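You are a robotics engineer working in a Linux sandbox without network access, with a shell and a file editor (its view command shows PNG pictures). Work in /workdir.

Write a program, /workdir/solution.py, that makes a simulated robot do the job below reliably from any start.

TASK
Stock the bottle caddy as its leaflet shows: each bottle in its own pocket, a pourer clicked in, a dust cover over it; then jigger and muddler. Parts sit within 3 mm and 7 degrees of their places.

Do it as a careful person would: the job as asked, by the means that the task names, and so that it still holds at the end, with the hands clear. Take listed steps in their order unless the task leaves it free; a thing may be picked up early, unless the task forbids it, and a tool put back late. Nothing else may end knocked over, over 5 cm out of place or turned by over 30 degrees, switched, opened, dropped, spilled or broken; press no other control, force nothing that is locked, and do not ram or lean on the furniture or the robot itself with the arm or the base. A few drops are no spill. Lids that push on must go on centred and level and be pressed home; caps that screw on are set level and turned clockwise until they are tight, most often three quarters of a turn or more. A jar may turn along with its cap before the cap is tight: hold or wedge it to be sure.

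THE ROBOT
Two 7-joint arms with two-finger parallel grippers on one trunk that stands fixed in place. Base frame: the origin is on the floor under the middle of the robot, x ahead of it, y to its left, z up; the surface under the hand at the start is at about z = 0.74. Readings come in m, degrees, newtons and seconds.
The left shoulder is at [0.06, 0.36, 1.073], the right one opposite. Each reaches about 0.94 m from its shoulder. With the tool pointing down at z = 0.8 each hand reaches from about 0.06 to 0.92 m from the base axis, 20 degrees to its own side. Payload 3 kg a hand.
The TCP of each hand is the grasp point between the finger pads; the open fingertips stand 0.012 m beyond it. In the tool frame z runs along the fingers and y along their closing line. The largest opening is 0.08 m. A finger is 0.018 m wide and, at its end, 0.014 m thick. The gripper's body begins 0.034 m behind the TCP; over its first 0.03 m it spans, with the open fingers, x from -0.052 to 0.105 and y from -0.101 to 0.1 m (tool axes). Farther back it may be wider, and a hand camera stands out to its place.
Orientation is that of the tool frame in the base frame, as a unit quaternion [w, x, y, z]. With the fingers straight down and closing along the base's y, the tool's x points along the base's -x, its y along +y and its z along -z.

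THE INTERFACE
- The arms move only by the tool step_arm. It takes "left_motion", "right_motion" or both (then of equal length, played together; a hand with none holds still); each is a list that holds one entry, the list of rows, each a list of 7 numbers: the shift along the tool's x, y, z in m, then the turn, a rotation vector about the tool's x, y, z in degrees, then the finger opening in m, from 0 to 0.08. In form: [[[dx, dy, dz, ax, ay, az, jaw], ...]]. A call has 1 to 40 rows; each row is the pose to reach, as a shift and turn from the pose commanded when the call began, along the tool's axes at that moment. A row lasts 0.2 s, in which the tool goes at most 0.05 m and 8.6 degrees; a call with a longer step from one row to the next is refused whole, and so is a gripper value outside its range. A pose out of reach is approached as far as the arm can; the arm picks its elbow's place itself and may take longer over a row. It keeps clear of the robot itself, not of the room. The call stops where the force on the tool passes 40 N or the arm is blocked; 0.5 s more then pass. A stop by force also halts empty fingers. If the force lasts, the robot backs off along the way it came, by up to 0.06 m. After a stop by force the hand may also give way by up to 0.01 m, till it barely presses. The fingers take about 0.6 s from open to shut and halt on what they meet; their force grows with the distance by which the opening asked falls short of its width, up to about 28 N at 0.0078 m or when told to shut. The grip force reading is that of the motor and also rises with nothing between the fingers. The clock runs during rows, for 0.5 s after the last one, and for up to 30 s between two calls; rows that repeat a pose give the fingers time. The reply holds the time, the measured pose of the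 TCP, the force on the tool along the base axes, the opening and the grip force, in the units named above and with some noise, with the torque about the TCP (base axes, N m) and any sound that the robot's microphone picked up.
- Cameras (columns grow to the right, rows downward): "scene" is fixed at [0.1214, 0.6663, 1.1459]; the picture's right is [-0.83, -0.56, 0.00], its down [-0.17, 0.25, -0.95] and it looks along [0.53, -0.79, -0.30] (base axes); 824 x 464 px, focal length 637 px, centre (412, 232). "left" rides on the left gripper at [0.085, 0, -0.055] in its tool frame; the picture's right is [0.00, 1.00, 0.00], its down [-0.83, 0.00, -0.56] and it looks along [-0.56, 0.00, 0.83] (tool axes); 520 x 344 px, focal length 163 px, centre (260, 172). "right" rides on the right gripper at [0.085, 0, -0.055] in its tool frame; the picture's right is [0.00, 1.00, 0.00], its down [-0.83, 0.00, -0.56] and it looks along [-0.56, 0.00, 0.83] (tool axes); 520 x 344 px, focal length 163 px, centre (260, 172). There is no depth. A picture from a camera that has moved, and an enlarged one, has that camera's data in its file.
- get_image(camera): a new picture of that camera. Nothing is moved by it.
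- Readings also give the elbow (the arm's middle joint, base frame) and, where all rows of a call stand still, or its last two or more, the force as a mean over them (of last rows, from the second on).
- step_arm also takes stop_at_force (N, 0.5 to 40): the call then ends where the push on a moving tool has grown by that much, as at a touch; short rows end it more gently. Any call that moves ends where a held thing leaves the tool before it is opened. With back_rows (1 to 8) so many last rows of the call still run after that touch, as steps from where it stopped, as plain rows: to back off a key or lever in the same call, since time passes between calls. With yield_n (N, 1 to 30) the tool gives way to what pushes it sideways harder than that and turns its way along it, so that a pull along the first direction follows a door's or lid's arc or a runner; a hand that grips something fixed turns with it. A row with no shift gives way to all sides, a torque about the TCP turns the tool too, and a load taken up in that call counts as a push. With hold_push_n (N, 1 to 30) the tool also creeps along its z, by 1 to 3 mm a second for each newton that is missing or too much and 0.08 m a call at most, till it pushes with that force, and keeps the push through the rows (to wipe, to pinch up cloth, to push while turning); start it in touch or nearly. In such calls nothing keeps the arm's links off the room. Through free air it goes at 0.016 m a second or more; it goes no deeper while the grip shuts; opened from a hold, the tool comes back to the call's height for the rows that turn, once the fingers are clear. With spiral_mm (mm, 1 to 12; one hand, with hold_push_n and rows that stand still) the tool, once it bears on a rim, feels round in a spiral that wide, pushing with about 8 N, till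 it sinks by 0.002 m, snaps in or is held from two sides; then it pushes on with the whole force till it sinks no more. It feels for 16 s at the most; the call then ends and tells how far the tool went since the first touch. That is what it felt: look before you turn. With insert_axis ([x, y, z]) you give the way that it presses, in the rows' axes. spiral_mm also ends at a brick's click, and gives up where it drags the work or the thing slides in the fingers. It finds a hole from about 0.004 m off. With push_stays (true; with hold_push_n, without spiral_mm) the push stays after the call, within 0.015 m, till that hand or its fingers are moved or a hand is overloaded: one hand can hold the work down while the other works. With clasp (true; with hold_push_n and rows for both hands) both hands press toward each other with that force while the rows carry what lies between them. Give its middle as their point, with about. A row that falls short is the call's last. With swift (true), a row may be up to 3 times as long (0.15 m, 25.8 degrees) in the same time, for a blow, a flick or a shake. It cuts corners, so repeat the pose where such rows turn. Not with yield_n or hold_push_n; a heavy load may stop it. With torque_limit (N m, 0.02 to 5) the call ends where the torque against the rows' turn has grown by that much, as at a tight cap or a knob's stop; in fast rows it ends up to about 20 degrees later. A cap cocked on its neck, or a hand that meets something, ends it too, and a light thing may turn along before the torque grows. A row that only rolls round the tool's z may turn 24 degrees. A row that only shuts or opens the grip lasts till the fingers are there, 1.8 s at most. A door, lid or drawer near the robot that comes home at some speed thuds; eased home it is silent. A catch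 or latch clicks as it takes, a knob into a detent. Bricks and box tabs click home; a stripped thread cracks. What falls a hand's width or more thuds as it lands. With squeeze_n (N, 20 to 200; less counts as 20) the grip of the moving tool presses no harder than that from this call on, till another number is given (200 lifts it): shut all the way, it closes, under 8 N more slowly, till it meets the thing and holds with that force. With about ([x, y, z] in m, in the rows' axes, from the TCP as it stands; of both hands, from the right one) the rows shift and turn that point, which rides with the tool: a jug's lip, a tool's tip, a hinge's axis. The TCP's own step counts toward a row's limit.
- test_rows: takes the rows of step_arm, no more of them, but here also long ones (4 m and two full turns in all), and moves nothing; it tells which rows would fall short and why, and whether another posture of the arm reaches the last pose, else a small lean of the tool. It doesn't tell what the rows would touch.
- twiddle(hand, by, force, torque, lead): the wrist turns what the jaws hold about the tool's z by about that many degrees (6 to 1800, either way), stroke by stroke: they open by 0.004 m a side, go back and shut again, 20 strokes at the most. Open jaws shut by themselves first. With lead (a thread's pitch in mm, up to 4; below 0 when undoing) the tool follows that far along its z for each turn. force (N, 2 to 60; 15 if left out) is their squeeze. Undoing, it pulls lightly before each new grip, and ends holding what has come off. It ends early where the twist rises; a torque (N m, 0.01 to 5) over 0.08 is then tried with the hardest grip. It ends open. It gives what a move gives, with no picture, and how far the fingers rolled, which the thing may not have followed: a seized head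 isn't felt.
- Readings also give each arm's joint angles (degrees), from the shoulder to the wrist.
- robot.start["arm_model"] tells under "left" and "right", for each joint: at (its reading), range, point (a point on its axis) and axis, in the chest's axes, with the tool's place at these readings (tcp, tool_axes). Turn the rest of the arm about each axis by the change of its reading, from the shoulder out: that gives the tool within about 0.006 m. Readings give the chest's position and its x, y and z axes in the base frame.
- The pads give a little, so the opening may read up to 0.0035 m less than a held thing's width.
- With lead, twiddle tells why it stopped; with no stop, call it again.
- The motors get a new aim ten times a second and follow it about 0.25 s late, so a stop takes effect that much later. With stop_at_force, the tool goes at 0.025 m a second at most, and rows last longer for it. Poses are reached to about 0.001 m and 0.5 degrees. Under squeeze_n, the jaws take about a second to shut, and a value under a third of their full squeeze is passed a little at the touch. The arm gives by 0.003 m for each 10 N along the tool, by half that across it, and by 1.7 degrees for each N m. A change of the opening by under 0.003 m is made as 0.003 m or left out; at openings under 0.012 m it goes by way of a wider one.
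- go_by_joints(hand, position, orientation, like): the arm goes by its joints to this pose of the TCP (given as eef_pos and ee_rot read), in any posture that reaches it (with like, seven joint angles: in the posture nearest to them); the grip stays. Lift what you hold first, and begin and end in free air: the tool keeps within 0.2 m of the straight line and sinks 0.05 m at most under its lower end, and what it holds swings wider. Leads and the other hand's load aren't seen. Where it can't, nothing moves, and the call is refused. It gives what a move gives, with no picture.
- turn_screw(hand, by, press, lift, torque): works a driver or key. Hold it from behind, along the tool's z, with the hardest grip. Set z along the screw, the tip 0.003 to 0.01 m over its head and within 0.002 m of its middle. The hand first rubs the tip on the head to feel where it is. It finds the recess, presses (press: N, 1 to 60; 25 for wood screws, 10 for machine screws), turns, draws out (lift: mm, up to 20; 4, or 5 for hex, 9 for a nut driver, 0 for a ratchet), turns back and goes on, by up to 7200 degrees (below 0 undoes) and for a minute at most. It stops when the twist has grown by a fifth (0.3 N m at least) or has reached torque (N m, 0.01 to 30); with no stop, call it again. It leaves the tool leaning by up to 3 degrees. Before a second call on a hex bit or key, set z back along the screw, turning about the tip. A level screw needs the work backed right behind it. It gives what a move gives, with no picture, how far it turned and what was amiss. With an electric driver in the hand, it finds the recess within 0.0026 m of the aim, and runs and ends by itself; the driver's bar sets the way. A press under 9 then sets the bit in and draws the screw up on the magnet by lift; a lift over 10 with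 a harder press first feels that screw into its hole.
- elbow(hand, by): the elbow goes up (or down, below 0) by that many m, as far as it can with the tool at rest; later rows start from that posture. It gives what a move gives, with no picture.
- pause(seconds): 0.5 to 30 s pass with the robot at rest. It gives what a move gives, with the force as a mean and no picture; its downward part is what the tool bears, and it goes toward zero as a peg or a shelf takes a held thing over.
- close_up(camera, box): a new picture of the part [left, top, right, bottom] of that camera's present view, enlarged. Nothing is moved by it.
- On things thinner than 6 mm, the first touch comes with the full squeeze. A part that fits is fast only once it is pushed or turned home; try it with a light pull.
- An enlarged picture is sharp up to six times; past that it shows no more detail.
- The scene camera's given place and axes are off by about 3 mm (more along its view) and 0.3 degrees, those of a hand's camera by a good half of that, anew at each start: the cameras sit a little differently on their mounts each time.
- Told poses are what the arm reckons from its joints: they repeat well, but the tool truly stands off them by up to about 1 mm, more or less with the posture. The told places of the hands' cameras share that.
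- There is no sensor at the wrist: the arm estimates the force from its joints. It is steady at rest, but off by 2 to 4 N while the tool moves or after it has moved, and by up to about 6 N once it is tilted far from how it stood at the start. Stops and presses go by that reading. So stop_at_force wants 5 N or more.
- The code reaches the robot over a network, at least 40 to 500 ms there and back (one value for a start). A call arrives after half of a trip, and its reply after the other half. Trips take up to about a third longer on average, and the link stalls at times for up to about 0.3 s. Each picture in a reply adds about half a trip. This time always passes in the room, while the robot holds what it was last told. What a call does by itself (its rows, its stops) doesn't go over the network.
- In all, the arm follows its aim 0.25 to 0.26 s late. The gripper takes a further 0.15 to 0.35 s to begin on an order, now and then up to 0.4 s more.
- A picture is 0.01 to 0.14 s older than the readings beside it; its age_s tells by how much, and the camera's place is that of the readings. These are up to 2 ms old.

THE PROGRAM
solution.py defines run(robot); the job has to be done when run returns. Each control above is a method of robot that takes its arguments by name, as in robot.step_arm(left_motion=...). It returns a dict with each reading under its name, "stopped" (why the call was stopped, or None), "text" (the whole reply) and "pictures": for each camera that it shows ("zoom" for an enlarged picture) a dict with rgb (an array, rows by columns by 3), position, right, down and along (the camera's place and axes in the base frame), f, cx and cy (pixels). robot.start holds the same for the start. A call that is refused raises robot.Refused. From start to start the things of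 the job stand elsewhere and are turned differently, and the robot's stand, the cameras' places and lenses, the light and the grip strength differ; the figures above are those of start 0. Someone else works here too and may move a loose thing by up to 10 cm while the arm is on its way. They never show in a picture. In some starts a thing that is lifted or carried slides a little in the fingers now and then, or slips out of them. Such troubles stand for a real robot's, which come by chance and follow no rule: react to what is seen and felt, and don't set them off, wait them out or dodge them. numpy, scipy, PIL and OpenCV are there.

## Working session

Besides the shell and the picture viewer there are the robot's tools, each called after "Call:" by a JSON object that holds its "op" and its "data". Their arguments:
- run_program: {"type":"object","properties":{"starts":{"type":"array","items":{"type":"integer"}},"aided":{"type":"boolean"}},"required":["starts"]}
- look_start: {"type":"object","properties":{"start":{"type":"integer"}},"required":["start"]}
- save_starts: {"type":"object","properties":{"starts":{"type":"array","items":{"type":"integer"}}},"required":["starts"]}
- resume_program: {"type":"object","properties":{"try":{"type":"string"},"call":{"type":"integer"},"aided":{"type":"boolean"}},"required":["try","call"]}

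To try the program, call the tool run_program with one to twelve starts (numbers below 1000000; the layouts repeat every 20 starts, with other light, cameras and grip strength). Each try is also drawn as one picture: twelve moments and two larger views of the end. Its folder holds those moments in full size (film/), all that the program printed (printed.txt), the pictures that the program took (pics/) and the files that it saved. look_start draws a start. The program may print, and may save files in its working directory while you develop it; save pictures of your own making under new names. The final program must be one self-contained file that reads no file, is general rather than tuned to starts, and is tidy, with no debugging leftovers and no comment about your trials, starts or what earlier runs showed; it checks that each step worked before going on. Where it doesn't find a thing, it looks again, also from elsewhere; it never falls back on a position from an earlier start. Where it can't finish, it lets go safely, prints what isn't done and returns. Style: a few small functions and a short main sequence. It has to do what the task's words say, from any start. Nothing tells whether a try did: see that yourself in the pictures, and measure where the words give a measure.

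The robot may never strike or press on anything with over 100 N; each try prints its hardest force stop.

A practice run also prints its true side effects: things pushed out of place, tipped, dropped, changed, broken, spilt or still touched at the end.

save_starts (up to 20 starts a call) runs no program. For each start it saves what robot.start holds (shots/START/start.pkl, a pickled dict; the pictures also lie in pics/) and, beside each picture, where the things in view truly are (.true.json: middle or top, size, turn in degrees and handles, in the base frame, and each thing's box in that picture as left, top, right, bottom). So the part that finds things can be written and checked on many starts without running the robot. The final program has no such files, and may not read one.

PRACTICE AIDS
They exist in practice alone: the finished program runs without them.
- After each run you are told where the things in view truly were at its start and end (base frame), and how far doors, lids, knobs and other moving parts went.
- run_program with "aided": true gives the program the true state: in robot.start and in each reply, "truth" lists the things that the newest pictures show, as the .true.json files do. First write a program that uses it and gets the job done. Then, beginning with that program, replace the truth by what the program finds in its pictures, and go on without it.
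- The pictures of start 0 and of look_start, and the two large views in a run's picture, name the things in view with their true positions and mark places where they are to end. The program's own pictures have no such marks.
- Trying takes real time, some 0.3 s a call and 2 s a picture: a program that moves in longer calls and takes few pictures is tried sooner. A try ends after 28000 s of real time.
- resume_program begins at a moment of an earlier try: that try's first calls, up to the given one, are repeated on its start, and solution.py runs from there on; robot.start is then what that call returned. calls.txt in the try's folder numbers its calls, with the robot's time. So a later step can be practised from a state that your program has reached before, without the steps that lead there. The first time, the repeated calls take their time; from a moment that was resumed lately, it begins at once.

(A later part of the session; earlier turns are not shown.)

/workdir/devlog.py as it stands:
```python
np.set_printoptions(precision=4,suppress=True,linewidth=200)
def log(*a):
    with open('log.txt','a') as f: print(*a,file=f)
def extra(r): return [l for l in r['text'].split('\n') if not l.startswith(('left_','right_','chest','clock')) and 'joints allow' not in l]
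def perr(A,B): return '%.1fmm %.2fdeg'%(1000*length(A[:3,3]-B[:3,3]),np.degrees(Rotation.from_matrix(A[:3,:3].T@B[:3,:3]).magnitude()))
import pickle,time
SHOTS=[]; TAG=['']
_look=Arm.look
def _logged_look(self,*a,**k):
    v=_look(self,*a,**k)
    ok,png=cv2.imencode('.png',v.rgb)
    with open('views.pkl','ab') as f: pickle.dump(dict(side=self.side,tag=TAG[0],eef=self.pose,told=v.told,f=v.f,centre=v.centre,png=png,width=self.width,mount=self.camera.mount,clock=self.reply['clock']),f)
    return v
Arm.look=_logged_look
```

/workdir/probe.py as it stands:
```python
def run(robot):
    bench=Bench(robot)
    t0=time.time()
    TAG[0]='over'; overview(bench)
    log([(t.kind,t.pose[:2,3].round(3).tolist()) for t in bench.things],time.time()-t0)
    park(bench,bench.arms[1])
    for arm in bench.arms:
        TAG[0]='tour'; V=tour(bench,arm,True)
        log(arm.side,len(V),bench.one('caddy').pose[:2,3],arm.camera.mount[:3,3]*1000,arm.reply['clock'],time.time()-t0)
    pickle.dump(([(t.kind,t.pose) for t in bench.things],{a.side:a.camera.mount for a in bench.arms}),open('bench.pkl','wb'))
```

```bash
cd /workdir && ls && wc -l src/* && cat build.sh && cat src/a_base.py src/b_shapes.py
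```

```text
build.sh
colstat.py
data.py
dev.py
devlog.py
lib0.py
o1.txt
o2.txt
pic.py
pics
pourers.pkl
probe.py
runs
sheet.py
shots
solution.py
src
start0
t1.py
t10.py
t11.py
t12.py
t13.py
t2.py
t3.py
t4.py
t5.py
t6.py
t7.py
t8.py
t9.py
v
   69 src/a_base.py
  167 src/b_shapes.py
  181 src/c_sight.py
  140 src/e_arm.py
  103 src/f_space.py
  146 src/g_survey.py
  119 src/h_plan.py
  925 total
#!/bin/sh
# build.sh probe.py : modules + dev log + a probe;  build.sh : the real program
cd /workdir
if [ -n "$1" ]; then cat src/[a-y]_*.py devlog.py "$@" > solution.py; else cat src/[a-z]_*.py > solution.py; fi
python3 -c "compile(open('solution.py').read(),'s','exec')"
"""Stocks the bottle caddy: bottles, pourers, dust covers, then jigger and muddler.

Lengths are in m (shape tables in mm), angles in degrees, poses are 4 x 4 matrices in the base frame.
A thing's pose has its origin in the middle of its foot and its z along its axis.
"""
import copy
import itertools

import cv2
import numpy as np
from numpy.linalg import inv
from scipy.spatial.transform import Rotation

TABLE = 0.74
X, Y, Z = np.eye(3)


class Trouble(Exception):
    """A step did not go as planned."""


class Lost(Trouble):
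    """A thing is not where it was thought to be."""


def note(*words):
    """DEV"""


def shift(x, y=None, z=None):
    """A move by a vector or by three numbers; an array of vectors gives an array of poses."""
    vectors = np.asarray(x if y is None else (x, y, z))
    poses = np.tile(np.eye(4), (*vectors.shape[:-1], 1, 1))
    poses[..., :3, 3] = vectors
    return poses


def turn(axis, degrees):
    """Rotation about an axis through the origin; an array of angles gives an array of poses."""
    vectors = np.multiply.outer(np.radians(degrees), axis)
    poses = np.tile(np.eye(4), (*vectors.shape[:-1], 1, 1))
    poses[..., :3, :3] = Rotation.from_rotvec(vectors.reshape(-1, 3)).as_matrix().reshape(*vectors.shape, 3)
    return poses


def apply(pose, points):
    return np.asarray(points) @ np.swapaxes(pose[..., :3, :3], -1, -2) + pose[..., None, :3, 3]


def dot(a, b):
    return np.einsum("...i,...i->...", a, b)


def length(vector):
    return np.sqrt(dot(vector, vector))


def unit(vector):
    return vector / (length(vector)[..., None] + 1e-12)


def angle(a, b):
    return np.degrees(np.arccos(np.clip(dot(unit(a), unit(b)), -1, 1)))


def grid(xs, ys, z=TABLE):
    return np.stack(np.broadcast_arrays(np.asarray(xs)[:, None], np.asarray(ys), z), -1)


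# ---------------------------------------------------------------- the shapes of the things

class Shape:
    """The edges and colours by which a thing is known, and the space that it fills."""

    def __init__(self):
        self.edges = np.zeros((0, 13))  # point, tangent, the normals of both faces, whether drawn by colour or shade
        self.limbs = np.zeros((0, 8))   # slices of round surfaces: middle, step along the axis, radius, slope
        self.discs = []                 # slices that can hide other edges: middle, radius
        self.spots = []                 # point, colour
        self.solids = []                # convex clouds of points

    def lathe(self, profile, drawn=(), at=(0, 0, 0), step=7):
        """Adds a round body. The profile's (height, radius) go up its outside and down its inside."""
        profile = np.array([(profile[0][0], 0), *profile, (profile[-1][0], 0)]) / 1000
        at, steps = np.array(at) / 1000, np.diff(profile, axis=0)
        for k, (height, radius) in enumerate(profile[1:-1]):
            before, after = unit(steps[k]), unit(steps[k + 1])
            count = max(10, int(2000 * np.pi * radius / step))
            out = turn(Z, np.arange(count) * 360 / count)[:, :3, 0]
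            if before[0] * after[1] - before[1] * after[0] < 1e-6:
                self.edges = np.r_[self.edges, np.c_[
                    at + height * Z + radius * out, np.cross(Z, out) * 2 * np.pi * radius / count,
                    before[0] * out - before[1] * Z, after[0] * out - after[1] * Z, [k in drawn] * count]]
                self.discs.append((at + height * Z, radius))
            if steps[k + 1][0] > 0:
                self.tube(at + height * Z, at + profile[k + 2][0] * Z, radius, profile[k + 2][1], step)
        return self

    def tube(self, start, end, first, last, step):
        span = length(end - start)
        count = int(np.ceil(1000 * span / step))
        share = (np.arange(count)[:, None] + 0.5) / count
        self.limbs = np.r_[self.limbs, np.c_[start + share * (end - start), [(end - start) / count] * count,
                                             first + share * (last - first), [(last - first) / span] * count]]
        out = turn(Z, np.arange(0, 360, 30))[:, :3, 0]
        self.solids.append(np.r_[start + first * out, end + last * out])
        return self

    def slab(self, corners, thickness=0, step=12):
        """Adds a plate, given its upper face's corners counterclockwise."""
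        corners = np.array(corners) / 1000
        for a, b in zip(corners, np.roll(corners, -1, 0)):
            count = int(np.ceil(1000 * length(b - a) / step))
            points = a + (np.arange(count)[:, None] + 0.5) / count * (b - a)
            for depth, face in ((0, Z), (thickness / 1000, -Z)):
                rest = [*(b - a) / count, *face, *np.cross(unit(b - a), Z), 0]
                self.edges = np.r_[self.edges, np.c_[points - depth * Z, [rest] * count]]
        self.solids.append(corners)
        return self

    def cloud(self):
        return np.concatenate(self.solids)

    def sketch(self):
        """The shape with a third of its outline, for a quick search."""
        sketch = copy.copy(self)
        sketch.edges, sketch.limbs = self.edges[::3], self.limbs[::3]
        return sketch

    def paint(self, colour, *points):
        self.spots += [(np.array(point) / 1000, colour) for point in points]
        return self

    def outline(self, eyes):
        """Points, tangents and visibility of the edges that show from each eye (all in the shape's frame)."""
        eyes, edges, limbs = eyes[:, None], self.edges, self.limbs
        first, second = (dot(edges[:, k:k + 3], eyes - edges[:, :3]) > 0 for k in (6, 9))
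        shown = [(first != second) | (first & (edges[:, 12] > 0))]
        points, tangents = ([np.broadcast_to(edges[:, k:k + 3], (*first.shape, 3))] for k in (0, 3))
        axis, sight = unit(limbs[:, 3:6]), eyes - limbs[:, :3]
        across = sight - dot(sight, axis)[..., None] * axis
        cos = ((limbs[:, 6] + limbs[:, 7] * dot(sight, axis)) / (length(across) + 1e-9))[..., None]
        for side in (-1, 1):
            out = cos * unit(across) + side * np.sqrt(np.clip(1 - cos ** 2, 0, 1)) * np.cross(axis, unit(across))
            points.append(limbs[:, :3] + limbs[:, 6:7] * out)
            tangents.append((axis + limbs[:, 7:8] * out) * length(limbs[:, 3:6])[:, None])
            shown.append(abs(cos[..., 0]) < 1)
        points, tangents, shown = (np.concatenate(part, 1) for part in (points, tangents, shown))
        rays = eyes - points
        for middle, radius in self.discs:
            way = (middle[2] - points[..., 2]) / (rays[..., 2] + 1e-12)
            shown &= (way < 1e-3) | (length(points + way[..., None] * rays - middle) > radius - 0.0002)
        return points, tangents, shown


def rectangle(depth, width, z, x=0, y=0):
    return [(x + a * depth / 2, y + b * width / 2, z) for a, b in ((-1, -1), (1, -1), (1, 1), (-1, 1))]


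def on_axis(*heights):
    return [(0, 0, height) for height in heights]


def ring(foot, top, outer, inner):
    return [(foot, outer), (top, outer), (top, inner), (foot, inner)]


def bottle(colour, drawn, *heights):
    profile = [(0, 24), (35, 24), (37.6, 24), (87.6, 24), (90, 24), (100, 24), (125, 12.5), (155, 12.5),
               (155, 15.5), (160, 15.5), (160, 10.3), (140, 10.3)]
    return Shape().lathe(profile, drawn).paint(colour, *on_axis(*heights))


BOTTLES = ("rum", "cacao", "banana", "curacao")
POCKETS = dict(zip(BOTTLES, [(38.1, y, 16) for y in (111.6, 37.2, -37.2, -111.6)]))
SEATS = {**POCKETS, "jigger": (-45.2, 75, 16), "muddler": (-45, -75, 16)}
MUDDLER_STAND = (60, 0, 10)


def caddy():
    shape = Shape().slab(rectangle(147, 304, 16), 15)
    for (x, y, z), colour in zip(POCKETS.values(), ("white", None, "yellow", "blue")):
        shape.lathe(ring(z, 49.6, 28.5, 26.9), (1, 2), (x, y, 0), 9).paint("black", (x, y, 45))
        if colour:
            shape.slab(rectangle(13.8, 57.4, z, 1.8, y), step=6).paint(colour, (2, y - 25, z), (2, y + 25, z))
    shape.lathe(ring(16, 24, 21.6, 20), (1, 2), (*SEATS["jigger"][:2], 0))
    return shape.lathe(ring(16, 51, 16.2, 14.6), (1, 2), (*SEATS["muddler"][:2], 0))


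def block():
    shape = Shape().slab(rectangle(170, 110, 10), 10)
    for x, y in itertools.product((-50, 5), (-28, 28)):
        shape.lathe(ring(10, 25, 14, 10.3), (1, 2), (x, y, 0))
    shape.lathe(ring(10, 40, 17.5, 13.2), (1,), (*MUDDLER_STAND[:2], 0))
    return shape.paint("wood", *itertools.product((-76, -22, 34, 76), (-46, 46), [10]))


def leaflet():
    shape = Shape().slab([(0, -211, 2), (149, -211, 266), (149, 211, 266), (0, 211, 2)])
    shape.solids = [np.array(rectangle(10, 422, min(1.78 * x + 9, 266), x)) / 1000 for x in range(5, 200, 10)]
    return shape.paint("white", *[(x, y, 1.78 * x) for x in (8, 60, 140) for y in (-200, 200)])


def table():
    """The front right corner of the table; walls stand along its right side and its back."""
    shape = Shape().slab(rectangle(543, 900, 0, 271.5, 450), step=10)
    shape.edges = shape.edges[(shape.edges[:, :2] < (0.54, 0.89)).all(1)]
    shape.solids = [np.array(corners) / 1000 for corners in (rectangle(2000, 300, 2000, 0, -168),
                                                             rectangle(300, 3000, 2000, 700, 1000))]
    return shape.paint("any", (250, 250, 0))


def pourer():
    profile = [(0, 6), (4.5, 6), (6, 8.3), (22, 8.3), (22, 12.5), (32, 12.5), (35, 10), (35, 4)]
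    shape = Shape().lathe(profile, (4,), step=3).tube(0.035 * Z, 0.054 * Z, 0.004, 0.0034, 3)
    return shape.paint("black", *on_axis(4, 10, 16)).paint("light", *on_axis(28))


SHAPES = {
    "rum": bottle("cream", (1, 4, 10), 45, 62, 80),
    "cacao": bottle("brown", (2, 3, 10), 20, 62, 105, 140),
    "banana": bottle("yellow", (2, 3, 10), 20, 62, 105, 140),
    "curacao": bottle("blue", (2, 3, 10), 20, 62, 105, 140),
    "cover": Shape().lathe([(0, 16), (60, 16)], step=5).paint("red", *on_axis(8, 30, 52)),
    "jigger": Shape().lathe([(0, 18), (30, 9.3), (75, 21), (75, 20), (32, 8)], (2,), step=5)
                     .paint("brass", *on_axis(8, 30, 55)),
    "muddler": Shape().lathe([(0, 12), (32, 12), (85, 8), (124, 11), (135, 7)], step=5)
                      .paint("wood", *on_axis(45, 70, 95, 122)),
    "pourer": pourer(),
    "spout": pourer().tube(0.054 * Z, 0.074 * Z + 0.006 * X, 0.0034, 0.0025, 2),
    "caddy": caddy(),
    "block": block(),
    "leaflet": leaflet(),
    "table": table(),
}
```

```bash
cd /workdir && cat src/c_sight.py src/e_arm.py
```

```text
# ---------------------------------------------------------------- finding things in pictures

COLOURS = {  # ranges of log(red / green), log(blue / green) and log(brightness)
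    "red": ((0.7, 3), (-1.1, 0), (3.2, 6)),
    "brown": ((0.35, 1), (-0.9, -0.2), (0, 3.6)),
    "yellow": ((0.1, 0.45), (-4, -1.2), (3.4, 6)),
    "blue": ((-3, -0.1), (0.15, 3), (2.5, 6)),
    "brass": ((0.1, 0.9), (-4, -0.9), (2.8, 6)),
    "wood": ((0.16, 0.45), (-1.25, -0.38), (3.7, 6)),
    "black": ((-0.1, 0.3), (-0.35, 0.1), (0, 3.4)),
    "white": ((-0.05, 0.15), (-0.3, 0), (4.7, 6)),
    "light": ((-0.3, 0.5), (-1.3, 0.3), (3.7, 6)),
    "cream": ((-0.03, 0.15), (-0.35, -0.08), (4.1, 6)),
    "any": ((-9, 9), (-9, 9), (0, 9)),
}


def sample(image, pixels):
    """The image's values at pixel places, zero outside it."""
    flat = (pixels.reshape(-1, 2) - 0.5).astype(np.float32)
    padded = np.pad(flat, ((0, -len(flat) % 512), (0, 0))).reshape(-1, 512, 2)
    values = cv2.remap(image, padded, None, cv2.INTER_LINEAR)
    return values.reshape(-1, *image.shape[2:])[:len(flat)].reshape(*pixels.shape[:-1], *image.shape[2:])


def edge_field(rgb):
    """Thin ridges along all edges, about 1 high; their two parts tell the doubled angle of the edge's normal."""
    image = cv2.GaussianBlur(rgb.astype(np.float32), (0, 0), 1)
    gx, gy = cv2.Scharr(image, -1, 1, 0), cv2.Scharr(image, -1, 0, 1)
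    xx, yy, xy = dot(gx, gx), dot(gy, gy), dot(gx, gy)
    strength = np.sqrt(xx + yy) + 1e-6
    peak = cv2.dilate(strength, np.ones((3, 3)))
    rise = peak - cv2.erode(strength, np.ones((7, 7)))
    gain = (strength / peak) ** 6 * (rise / peak) ** 2 * rise ** 2 / (rise ** 2 + (3 * np.percentile(strength, 30)) ** 2)
    return np.dstack([xx - yy, 2 * xy]) * (gain / strength ** 2)[..., None]


class Camera:
    """How a camera truly sits on its mount."""

    def __init__(self):
        self.mount = np.eye(4)


class View:
    """One picture, with what is worked out from it."""

    def __init__(self, picture, camera):
        self.camera, self.rgb, self.f = camera, picture["rgb"], picture["f"]
        self.centre, self.size = np.array([picture["cx"], picture["cy"]]), self.rgb.shape[1::-1]
        self.told = np.r_[np.array([picture[key] for key in ("right", "down", "along", "position")]).T, [[0, 0, 0, 1]]]
        self.edges = edge_field(self.rgb)
        self.soft_edges = 2 * cv2.GaussianBlur(self.edges, (0, 0), 1.6)
        red, green, blue = np.log(cv2.GaussianBlur(self.rgb, (0, 0), 0.8) + np.float32(6)).transpose(2, 0, 1)
        self.tones = np.dstack([red - green, blue - green, (red + green + blue) / 3])

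    @property
    def pose(self):
        return self.told @ self.camera.mount

    def pixels(self, points):
        """Where points in the camera's frame show, and whether that is inside the picture."""
        pixels = self.centre + self.f * points[..., :2] / np.maximum(points[..., 2:], 0.01)
        return pixels, ((pixels > 2) & (pixels < np.subtract(self.size, 2))).all(-1)

    def project(self, points):
        return self.pixels((points - self.pose[:3, 3]) @ self.pose[:3, :3])

    def takes_in(self, middles, radius):
        """Whether any of a ball round each of these points is in the picture."""
        local, half = (middles - self.pose[:3, 3]) @ self.pose[:3, :3], np.divide(self.size, 2)
        return (abs(self.pixels(local)[0] - half) < half + self.f * radius / np.maximum(local[:, 2:], 0.01)).all(1)

    def outline(self, shape, poses):
        """The shape's edges at these poses: points in the camera's frame, pixels, normals, lengths in pixels."""
        local = inv(self.pose) @ poses
        points, tangents, shown = shape.outline(inv(local)[:, :3, 3])
        pixels, inside = self.pixels(apply(local, points))
        along = self.pixels(apply(local, points + tangents))[0] - pixels
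        return apply(local, points), pixels, unit(along)[..., ::-1] * (1, -1), length(along) * (shown & inside)


def edge_match(field, pixels, normals):
    x, y = np.moveaxis(normals, -1, 0)
    return np.clip(dot(sample(field, pixels), np.stack([x * x - y * y, 2 * x * y], -1)), -1, 1)


def edge_evidence(view, shape, poses):
    _, pixels, normals, spans = view.outline(shape, poses)
    return dot(spans, edge_match(view.soft_edges, pixels, normals)) / 30, spans.sum(-1) / 30


def colour_evidence(view, shape, poses):
    pixels, inside = view.project(apply(poses, np.array([point for point, _ in shape.spots])))
    tones = sample(view.tones, pixels)
    excess = (tones - np.clip(tones, *np.transpose([COLOURS[name] for _, name in shape.spots], (2, 0, 1)))) / (0.07, 0.12, 0.2)
    return dot(inside, np.exp(-dot(excess, excess))), inside.sum(-1)


def agreement(evidence, shape, poses, views):
    """The share of the shape's outline or colours that the pictures bear out at each pose."""
    tally, cloud = np.zeros((2, len(poses))), shape.cloud()
    middles, radius = apply(poses, cloud.mean(0)[None])[:, 0], length(cloud - cloud.mean(0)).max()
    for view in views:
        near = np.flatnonzero(view.takes_in(middles, radius))
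        for start in range(0, len(near), 1000):
            part = near[start:start + 1000]
            tally[:, part] += evidence(view, shape, poses[part])
    return tally[0] / (tally[1] + 1)


def score(shape, pose, views):
    edges, colours = (agreement(evidence, shape, pose[None], views)[0] for evidence in (edge_evidence, colour_evidence))
    return edges * np.sqrt(colours)


def search(shape, poses, views, count=1, apart=0.025, keep=25000):
    """The best matches of a shape near the given poses, best first: score and fitted pose."""
    poses = poses.reshape(-1, 4, 4)
    colours = agreement(colour_evidence, shape, poses, views)
    best = np.argsort(-colours)[:min(keep, (colours >= 0.35 * colours.max()).sum())]
    poses, found = poses[best], []
    values = agreement(edge_evidence, shape.sketch(), poses, views) * np.sqrt(colours[best])
    middles = apply(poses, shape.cloud().mean(0)[None])[:, 0]
    while len(found) < count + 3 and values.max() > 0:
        best = np.argmax(values)
        pose = fit(shape, poses[best], views, level(poses[best]))
        found.append((score(shape, pose, views), pose))
        values[length(middles - middles[best]) < apart] = 0
    return sorted(found, key=lambda match: -match[0])[:count]


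def fit(shape, pose, views, freedom, reach=0.003, calibrate=False):
    """Draws the shape's outline onto the edges that lie within about `reach` of it.

    Each row of freedom is a likely step (shift, turn in radians) in the shape's frame.
    With calibrate, the mount of the views' camera is fitted too."""
    mount = np.diag([0.002] * 3 + [0.003] * 3)[:6 * calibrate]
    gone = np.zeros(len(freedom) + len(mount))
    views = [view for view in views if view.outline(shape, pose[None])[3].any()] or views[:1]
    for spread in np.geomspace(reach, 0.0002, 10):
        weight, pull = np.eye(len(gone)), -gone
        for view in views:
            points, pixels, normals, spans = (part[0] for part in view.outline(shape, pose[None]))
            points, pixels, normals, spans = (part[spans > 0] for part in (points, pixels, normals, spans))
            if not len(points):
                continue
            scale = view.f / points[:, 2:]
            blur = np.maximum(spread * scale, 1)
            offsets = np.linspace(-2.5, 2.5, 41) * blur
            match = edge_match(view.edges, pixels[:, None] + offsets[..., None] * normals[:, None], normals[:, None])
            match = np.maximum(match, 0) ** 2 * np.exp(-0.5 * (offsets / blur) ** 2)
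            trust = match.max(1) * np.minimum(spans, 8) / 8 / blur[:, 0] ** 2
            push = scale * np.c_[normals, -dot(normals, points[:, :2]) / points[:, 2]]
            local = inv(view.pose) @ pose
            effect = np.c_[np.c_[push @ local[:3, :3], np.cross(points - local[:3, 3], push) @ local[:3, :3]] @ freedom.T,
                           -np.c_[push, np.cross(points, push)] @ mount.T]
            weight = weight + effect.T * trust @ effect
            pull = pull + effect.T * trust @ (dot(match, offsets) / (match.sum(1) + 1e-9))
        step = np.linalg.solve(weight, pull)
        gone += step
        pose = pose @ twist(step[:len(freedom)] @ freedom)
        views[0].camera.mount = views[0].camera.mount @ twist(step[len(freedom):] @ mount)
    return pose


def twist(step):
    return shift(step[:3]) @ turn(step[3:], np.degrees(1))


def freedom(frame, shifts, turns):
    """Likely steps along (mm) and about (degrees) the axes of a frame that is given in the shape's own."""
    axes = frame[:3, :3].T
    steps = np.block([[axes, np.zeros((3, 3))], [np.cross(frame[:3, 3], axes), axes]])
    return steps * np.r_[np.divide(shifts, 1000), np.radians(turns)][:, None]


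def level(pose):
    """The freedom of a thing that rests on a level surface."""
    return freedom(inv(pose) @ shift(pose[:3, 3]), (4, 4, 0), (0, 0, 4))


# ---------------------------------------------------------------- the arms

DOWN = turn(Y, 180)


def box(low, high):
    """Points on the faces of a box (corners in mm)."""
    points = np.stack(np.meshgrid(*[np.linspace(a, b, int((b - a) / 10) + 2) for a, b in zip(low, high)]), -1).reshape(-1, 3)
    return points[((points == low) | (points == high)).any(1)] / 1000


PALM = np.r_[box((-20, -92, -47), (20, 92, -34)), box((-20, -101, -125), (20, 101, -45)), box((-34, -60, -125), (34, 60, -60)),
             box((34, -6, -91), (72, 6, -58)), box((70, -15, -70), (100, 15, -40))]
FINGER = np.r_[box((-9, 0, -12), (9, 14, 12)), box((-10, 0, -34), (10, 22, -16))]


def hand(jaw):
    """Points on the hand, in the tool's frame."""
    return np.r_[PALM, FINGER + jaw / 2 * Y, -(FINGER + jaw / 2 * Y) * (1, 1, -1)]


class Arm:
    """One arm with its gripper and camera."""

    def __init__(self, robot, side):
        self.robot, self.side, self.camera = robot, side, Camera()
        self.note(robot.start)
        self.aim, self.jaw = self.pose, min(self.width, 0.08)
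        self.load, self.hold = None, None  # the thing in the fingers, and its pose in the tool's frame
        model, chest = robot.start["arm_model"][side], shift(robot.start["chest position"])
        chest[:3, :3] = np.transpose(robot.start["chest axes"])
        self.pivots, self.axes = apply(chest, model["point"]), unit(model["axis"] @ chest[:3, :3].T)
        self.home, self.home_pose = np.array(model["at"]), self.pose
        self.low, self.high = np.transpose(model["range"]) + [[10, 10, 10, 34, 10, 10, 8], [-10] * 6 + [-8]]
        self.lens = View(robot.start["pictures"][side], self.camera)
        self.lens.told = inv(self.pose) @ self.lens.told
        self.set_berth(0.5 if side == "left" else -0.36)

    def set_berth(self, y):
        """Chooses where the arm waits while the other one works."""
        self.berth = shift(0.3, y, 1.15) @ DOWN
        self.rest = self.solve(self.berth[None])[0][0]
        forearm = self.links(self.rest[None])[0]
        self.berth_solids = [forearm, apply(self.berth, hand(0.08))]

    def note(self, reply, still=False):
        self.reply, self.still, self.joints = reply, still, np.array(reply[self.side + "_joint angles"])
        self.width, self.force = reply[self.side + "_gripper_width"], np.array(reply[self.side + "_force"])
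        self.pose = shift(reply[self.side + "_eef_pos"])
        self.pose[:3, :3] = Rotation.from_quat(np.roll(reply[self.side + "_ee_rot"], -1)).as_matrix()

    def forward(self, joints):
        """Tool poses, and a point and the direction of each joint's axis, for rows of joint angles."""
        motion, pivots, axes = np.tile(np.eye(4), (len(joints), 1, 1)), [], []
        for pivot, axis, change in zip(self.pivots, self.axes, (joints - self.home).T):
            pivots.append(motion[:, :3, :3] @ pivot + motion[:, :3, 3])
            axes.append(motion[:, :3, :3] @ axis)
            motion = motion @ shift(pivot) @ turn(axis, change) @ shift(-pivot)
        return motion @ self.home_pose, np.stack(pivots, 1), np.stack(axes, 1)

    def links(self, joints):
        """Points on the forearm and wrist, for rows of joint angles."""
        tool, pivots, _ = self.forward(joints)
        chain = np.concatenate([pivots[:, 3:5], apply(tool, np.outer((-0.25, -0.15), Z))], 1)
        shares = np.linspace(0, 1, 6)[:, None, None, None]
        spine = np.concatenate(chain[:, :-1] * shares + chain[:, 1:] * (1 - shares), 1)
        ball = 0.06 * unit(np.array(list(itertools.product((-1, 0, 1), (-1, 0, 1), (-1, 0)))))
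        return (spine[:, :, None] + ball).reshape(len(joints), spine.shape[1] * len(ball), 3)

    def body(self, joints):
        """Points on the forearm, the hand and its load, for rows of joint angles."""
        load = apply(self.hold, self.load.shape.cloud()) if self.load else np.zeros((0, 3))
        return np.concatenate([self.links(joints), apply(self.forward(joints)[0], np.r_[hand(self.width), load])], 1)

    def solve(self, poses, seed=None):
        """Joint angles for each pose, with the elbow up or near the seed, and whether they reach it."""
        joints = np.zeros((len(poses), 7)) + ([0, 20, 0, 100, 0, 60, -45] if seed is None else seed)
        if seed is None:
            outward = poses[:, :3, 3] - self.pivots[0]
            joints[:, 0] = np.degrees(np.arctan2(outward[:, 1], outward[:, 0])) * self.axes[0, 2]
        for count in range(30):
            tool, pivots, axes = self.forward(joints)
            error = np.c_[poses[:, :3, 3] - tool[:, :3, 3], 0.2 * Rotation.from_matrix(
                poses[:, :3, :3] @ np.swapaxes(tool[:, :3, :3], 1, 2)).as_rotvec()]
            effect = np.concatenate([np.cross(axes, tool[:, None, :3, 3] - pivots), 0.2 * axes], 2)
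            tidy = -np.radians(joints) * [0, 0, 0.4, 0, 0.1, 0, 0] * (seed is None and count < 24)
            wanted = error - np.einsum("nji,nj->ni", effect, tidy)
            step = tidy + (effect @ np.linalg.solve(np.swapaxes(effect, 1, 2) @ effect + 1e-4 * np.eye(6), wanted[..., None]))[..., 0]
            joints += np.degrees(step / np.maximum(1, abs(step).max(1, keepdims=True) / 0.5))
            joints[:, :6] = np.clip(joints[:, :6], self.low[:6], self.high[:6])
            if seed is None:
                joints[:, 6] = (joints[:, 6] + 225) % 360 - 225
            elif abs(step).max() < 1e-4:
                break
        return joints, (length(error) < 5e-4) & (joints[:, 6] > self.low[6]) & (joints[:, 6] < self.high[6])

    def strain(self, joints):
        """Grows from 0 as joints come near their limits."""
        return (np.clip(1 - np.minimum(joints - self.low, self.high - joints) / 25, 0, 1) ** 2).sum(-1)

    def swing(self, pose, joints):
        """Goes to a pose by the joints and tells whether nothing stopped it."""
        quaternion = np.roll(Rotation.from_matrix(pose[:3, :3]).as_quat(), 1)
        self.note(self.robot.go_by_joints(hand=self.side, position=pose[:3, 3].tolist(),
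                                          orientation=quaternion.tolist(), like=joints.tolist()))
        self.aim = self.pose if self.reply["stopped"] else pose
        return not self.reply["stopped"]

    def move(self, pose=None, jaw=None, speed=0.1, rest=0, **options):
        """Goes straight to a pose and tells whether nothing stopped it."""
        pose, self.jaw = self.aim if pose is None else pose, self.jaw if jaw is None else jaw
        step = inv(self.aim) @ pose
        step = np.r_[step[:3, 3], Rotation.from_matrix(step[:3, :3]).as_rotvec(degrees=True)]
        count = int(np.clip(np.ceil(max(length(step[:3]) / speed / 0.2, length(step[3:]) / 7)), 1, 40 - rest))
        rows = [[*(step * min(k / count, 1)).tolist(), self.jaw] for k in range(1, count + rest + 1)]
        self.note(self.robot.step_arm(**{self.side + "_motion": [rows]}, **options))
        self.aim = self.pose if self.reply["stopped"] else pose
        return not self.reply["stopped"]

    def look(self, points=None):
        """A picture of the camera's whole view, or enlarged round some points."""
        if not self.still:
            self.note(self.robot.pause(seconds=0.5), still=True)
        if points is None:
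            picture = self.robot.get_image(camera=self.side)["pictures"][self.side]
        else:
            size = np.array(self.lens.size)
            pixels = np.clip(self.lens.project(apply(inv(self.pose), points))[0], 0, size)
            half = size / 2 * np.clip(np.max((np.ptp(pixels, axis=0) + 8) / size), 1 / 6, 1)
            middle = np.clip((pixels.min(0) + pixels.max(0)) / 2, half, size - half)
            corners = [round(value) for value in (*(middle - half), *(middle + half))]
            picture = self.robot.close_up(camera=self.side, box=corners)["pictures"]["zoom"]
        return View({**picture, "position": (self.pose @ self.lens.told)[:3, 3]}, self.camera)

    def sees(self, point):
        """Whether a point lies in the part of the picture that the fingers leave free."""
        pixel, inside = self.lens.project(apply(inv(self.pose), [point])[0])
        return inside and pixel[1] < 0.6 * self.lens.size[1]
```

```bash
cd /workdir && cat src/f_space.py src/g_survey.py
```

```text
# ---------------------------------------------------------------- free space and travel

class Thing:
    def __init__(self, kind, pose):
        self.kind, self.shape, self.pose = kind, SHAPES[kind], pose
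        self.stocked = False

    def cloud(self):
        return apply(self.pose, self.shape.cloud())

    def solids(self):
        return [apply(self.pose, solid) for solid in self.shape.solids]


class Space:
    """Maps of the height up to which some solids fill the room, grown by several margins."""
    CELL, CORNER, SIZE, MARGINS = 0.002, np.array([-0.2, -0.9]), np.array([750, 900]), (0.002, 0.006, 0.012, 0.02)

    def __init__(self, solids):
        heights = np.zeros(self.SIZE[::-1], np.float32)
        for solid in sorted(solids, key=lambda solid: solid[:, 2].max()):
            cv2.fillConvexPoly(heights, cv2.convexHull(self.cells(solid)), solid[:, 2].max())
        discs = [cv2.getStructuringElement(cv2.MORPH_ELLIPSE, (2 * round(margin / self.CELL) + 1,) * 2) for margin in self.MARGINS]
        self.levels = np.dstack([np.maximum(cv2.dilate(heights, disc) + margin - self.MARGINS[0], TABLE)
                                 for disc, margin in zip(discs, self.MARGINS)])

    def cells(self, points):
        return np.round((points[..., :2] - self.CORNER) / self.CELL).astype(np.int32)

    def heights(self, points):
        cells = np.clip(self.cells(points), 0, self.SIZE - 1)
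        return self.levels[cells[..., 1], cells[..., 0]]

    def intrusions(self, points):
        """How many of each set of points lie within each margin of something."""
        return (self.heights(points) > points[..., 2:]).sum(-2)


def crowding(close):
    return np.sqrt(close).mean(-1) / 2


def rate(arm, space, poses, jaw, rise=0.15, margin=0):
    """The cost of each tool pose, infinite where the arm can't come straight down to it, and its joint angles."""
    close = np.concatenate([space.intrusions(apply(part, hand(jaw))) for part in np.array_split(poses, len(poses) // 300 + 1)])
    costs, joints, free = np.full(len(poses), np.inf), np.zeros((len(poses), 7)), close[:, margin] == 0
    if free.any():
        low, reached = arm.solve(poses[free])
        high, raised = arm.solve(shift(rise * Z) @ poses[free], low)
        close = close[free] + space.intrusions(arm.links(low))
        cost = crowding(close) + arm.strain(low) + arm.strain(high)
        costs[free], joints[free] = np.where(reached & raised & (close[:, margin] == 0), cost, np.inf), low
    return costs, joints


def routes(arm, wall, pose, joints):
    """Ways to a pose, the lowest first: straight up and off the wall, across by the joints, and in again."""
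    heights = np.arange(min(arm.aim[2, 3], pose[2, 3], 1.2), 1.25, 0.03)
    for vias, height in itertools.product(([], [arm.berth]), heights):
        tops = [shift(0, 0, max(0, height - end[2, 3])) @ end for end in (arm.aim, pose)]
        gates = [shift(0, max(0, wall + 0.14 - top[1, 3]), 0) @ top for top in tops]
        stops = np.array([tops[0], gates[0], *vias, gates[1], tops[1]])
        seeds = [arm.joints] * 2 + [arm.rest] * len(vias) + [joints] * 2
        postures, reached = arm.solve(stops, np.array(seeds))
        if reached[2:].all():
            yield stops, postures


def travel(bench, arm, pose, joints):
    """Brings the tool to a pose in free air, clear of the other arm and of all that is known on the table."""
    if pose is not arm.berth:
        park(bench, bench.other(arm))
    space = bench.space(arm, arm.load)
    for stops, postures in routes(arm, bench.wall, pose, joints):
        path = np.concatenate([np.linspace(a, b, 3 + int(abs(b - a).max() / 1.5)) for a, b in zip(postures, postures[1:])])
        close, by_wall = space.intrusions(arm.body(path)), arm.forward(path)[0][:, 1, 3] < bench.wall + 0.135
        if np.where(by_wall, close[:, 0], close[:, -1]).max() <= close[0, 0]:
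            break
    else:
        raise Trouble(f"no free way for the {arm.side} arm")
    for k, stop in enumerate([*stops, pose]):
        if 2 <= k < len(stops) - 1:
            arrived = arm.swing(stop, postures[k])
        else:
            arrived = np.allclose(stop, arm.aim, atol=1e-4) or arm.move(stop)
        if not arrived:
            raise Trouble(f"the {arm.side} arm was stopped on its way: {arm.reply['stopped']}")


def go(bench, arm, poses):
    """Goes to the first of these poses that the arm can take, and tells whether there was one."""
    costs, joints = rate(arm, bench.space(arm, arm.load), poses, 0.08, rise=0, margin=-1)
    if np.isfinite(costs).any():
        first = np.argmax(np.isfinite(costs))
        travel(bench, arm, poses[first], joints[first])
    return np.isfinite(costs).any()


def park(bench, arm):
    if not np.allclose(arm.aim, arm.berth):
        travel(bench, arm, arm.berth, arm.rest)


# ---------------------------------------------------------------- the survey of the table

STOCK = {"cover": 4, "banana": 1, "curacao": 1, "cacao": 1, "jigger": 1, "muddler": 1, "pourer": 4, "rum": 1}
OVERVIEWS = {"left": shift(0.45, 0.33, 1.2) @ DOWN, "right": shift(0.45, -0.25, 1.2) @ DOWN}
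STATIONS = {  # where the hands take pictures: offset from the caddy, and turn about the vertical
    "right": [(-0.14, -0.26, 0.3, 0), (0, -0.26, 0.3, 0), (-0.14, -0.05, 0.32, 0),
              (-0.05, 0, 0.23, -75), (-0.05, 0, 0.23, 75), (-0.05, -0.05, 0.23, 150)],
    "left": [(-0.14, 0.3, 0.32, 0), (0, 0.3, 0.32, 0), (-0.14, 0.1, 0.32, 0), (-0.1, 0.12, 0.23, -75), (-0.1, 0.12, 0.23, 75)],
}


class Bench:
    """The robot's arms and all that they know to be on the table."""

    def __init__(self, robot):
        self.arms, self.things = [Arm(robot, side) for side in STATIONS], []
        self.random, self.calibrated, self.failures = np.random.default_rng(0), False, []

    def other(self, arm):
        return self.arms[arm is self.arms[0]]

    def all(self, kind):
        return [thing for thing in self.things if thing.kind == kind]

    def one(self, kind):
        if not self.all(kind):
            raise Lost(f"the {kind} is not to be seen")
        return self.all(kind)[0]

    def loose(self):
        return [thing for thing in self.things if thing.kind in STOCK and not thing.stocked]

    def doubts(self, poses):
        """An extra cost for tool poses like those at which taking a thing has failed."""
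        return sum(4 * (length(poses[:, :3, 3] - pose[:3, 3]) < 0.01) * (abs(poses - pose).max((1, 2)) < 0.2) for pose in self.failures)

    def space(self, arm=None, *without):
        """The room as an arm finds it while the other one waits."""
        solids = [solid for thing in self.things if thing not in without for solid in thing.solids()]
        return Space(solids + (self.other(arm).berth_solids if arm else []))

    def move(self, thing, pose):
        """Notes a thing's new pose; what is stocked goes with the caddy."""
        for carried in self.things:
            if thing.kind == "caddy" and carried.stocked:
                carried.pose = pose @ inv(thing.pose) @ carried.pose
        thing.pose = pose

    @property
    def wall(self):
        return self.one("table").pose[1, 3] - 0.02 if self.all("table") else -1


def find_fixtures(bench, kind, views, places, turns, count=1, **options):
    """Finds the large things of a kind anew."""
    found = search(SHAPES[kind], shift(places.reshape(-1, 1, 3)) @ turn(Z, turns), views, count, **options)
    note(kind, [(round(v, 2), p[:2, 3].round(3)) for v, p in found])
    poses = [pose for value, pose in found if value > 0.08]
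    for thing, pose in zip(bench.all(kind), poses):
        bench.move(thing, pose)
    bench.things += [Thing(kind, pose) for pose in poses[len(bench.all(kind)):]]


def find_table(bench, views):
    x, y = bench.one("caddy").pose[:2, 3]
    find_fixtures(bench, "table", views, grid(x + np.arange(-0.36, -0.1, 0.004), y + np.arange(-0.6, -0.25, 0.004)), [0])
    bench.arms[0].set_berth(max(bench.wall + 0.17, -0.5))


def overview(bench):
    """Finds the caddy, the leaflets and the table's corner from high up."""
    views = []
    for arm in reversed(bench.arms):
        go(bench, arm, shift(bench.random.uniform(-0.02, 0.02, (5, 3))) @ OVERVIEWS[arm.side])
        views.append(arm.look())
    find_fixtures(bench, "caddy", views, grid(np.arange(0.35, 1, 0.005), np.arange(-0.45, 0.3, 0.005)), np.arange(-15, 16, 3), keep=2000)
    x, y = bench.one("caddy").pose[:2, 3]
    find_fixtures(bench, "leaflet", views, grid(x + np.arange(0, 0.25, 0.005), y + np.arange(-0.2, 1, 0.005)),
                  np.arange(-8, 9, 2), 2, apart=0.4, keep=6000)
    if not bench.all("table"):
        find_table(bench, views)


def tour(bench, arm):
    """Enlarged pictures of the table from several sides; those of the empty caddy tell how the camera sits."""
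    caddy, views, of_caddy = bench.one("caddy"), [], []
    origin = shift(caddy.pose[:3, 3])
    tiles = [apply(origin, np.array(rectangle(250, 330, 20, x, y)) / 1000) for x in (-160, 80) for y in (-290, 0, 290)]
    for *offset, yaw in STATIONS[arm.side][:3 if bench.calibrated else None]:
        station = origin @ shift(offset + bench.random.uniform(-0.01, 0.01, 3)) @ turn(Z, yaw) @ DOWN
        if go(bench, arm, shift(np.outer(np.arange(0, 0.4, 0.05), arm.berth[:3, 3] - station[:3, 3])) @ station):
            views += [arm.look(tile) for tile in tiles if arm.sees(tile.mean(0)) and length(tile.mean(0) - arm.pose[:3, 3]) < 0.44]
            if abs(offset[1]) < 0.2:
                of_caddy.append(arm.look(caddy.cloud()))
    if of_caddy:
        bench.move(caddy, fit(caddy.shape, caddy.pose, of_caddy, level(caddy.pose), 0.006, not bench.calibrated))
    return views


def lying(kind, step=15):
    """Poses of a thing lying with its middle over the origin."""
    cloud = SHAPES[kind].cloud()
    radius, middle = length(cloud[:, :2]).max(), cloud[:, 2].max() / 2
    return turn(Z, np.arange(0, 360, step)) @ shift(-middle, 0, radius) @ turn(Y, 90)


def floor_places(bench, step=0.004):
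    """Where on the table, the block and the caddy's plate another thing could be."""
    (front, right), y = bench.one("table").pose[:2, 3], bench.one("caddy").pose[1, 3]
    places = grid(front + np.arange(0.003, 0.53, step), np.arange(right + 0.008, y + 0.48, step)).reshape(-1, 3)
    places[:, 2] = bench.space().heights(places)[:, 0]
    return places[places[:, 2] < TABLE + 0.017]


def missing(bench, kind):
    return STOCK[kind] - len(bench.all(kind)) - (len(bench.all("spout")) if kind == "pourer" else 0)


def find_stock(bench, kind, views, attitudes, places=None):
    """Looks for the things of a kind that are not yet known, in any of these attitudes."""
    if missing(bench, kind):
        poses = shift((floor_places(bench) if places is None else places)[:, None]) @ attitudes
        found = search(SHAPES[kind], poses, views, missing(bench, kind))
        note(kind, [(round(v, 2), p[:3, 3].round(3)) for v, p in found])
        bench.things += [Thing(kind, pose) for value, pose in found if value > 0.08]


def take_stock(bench, views):
    """Finds the block and everything that is not yet in the caddy."""
    bench.things = [thing for thing in bench.things if thing not in bench.loose() + bench.all("block")]
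    find_table(bench, views)
    places, upright = floor_places(bench), np.eye(4)[None]
    find_fixtures(bench, "block", views, places[places[:, 2] < TABLE + 0.001], np.arange(-24, 25, 4), keep=1500)
    for block in bench.all("block"):
        find_stock(bench, "muddler", views, upright, apply(block.pose, [np.divide(MUDDLER_STAND, 1000)]))
    for kind in STOCK:
        find_stock(bench, kind, views, lying(kind) if kind == "pourer" else upright)


def survey(bench):
    overview(bench)
    views = [view for arm in bench.arms for view in tour(bench, arm)]
    bench.calibrated = True
    take_stock(bench, views)
```

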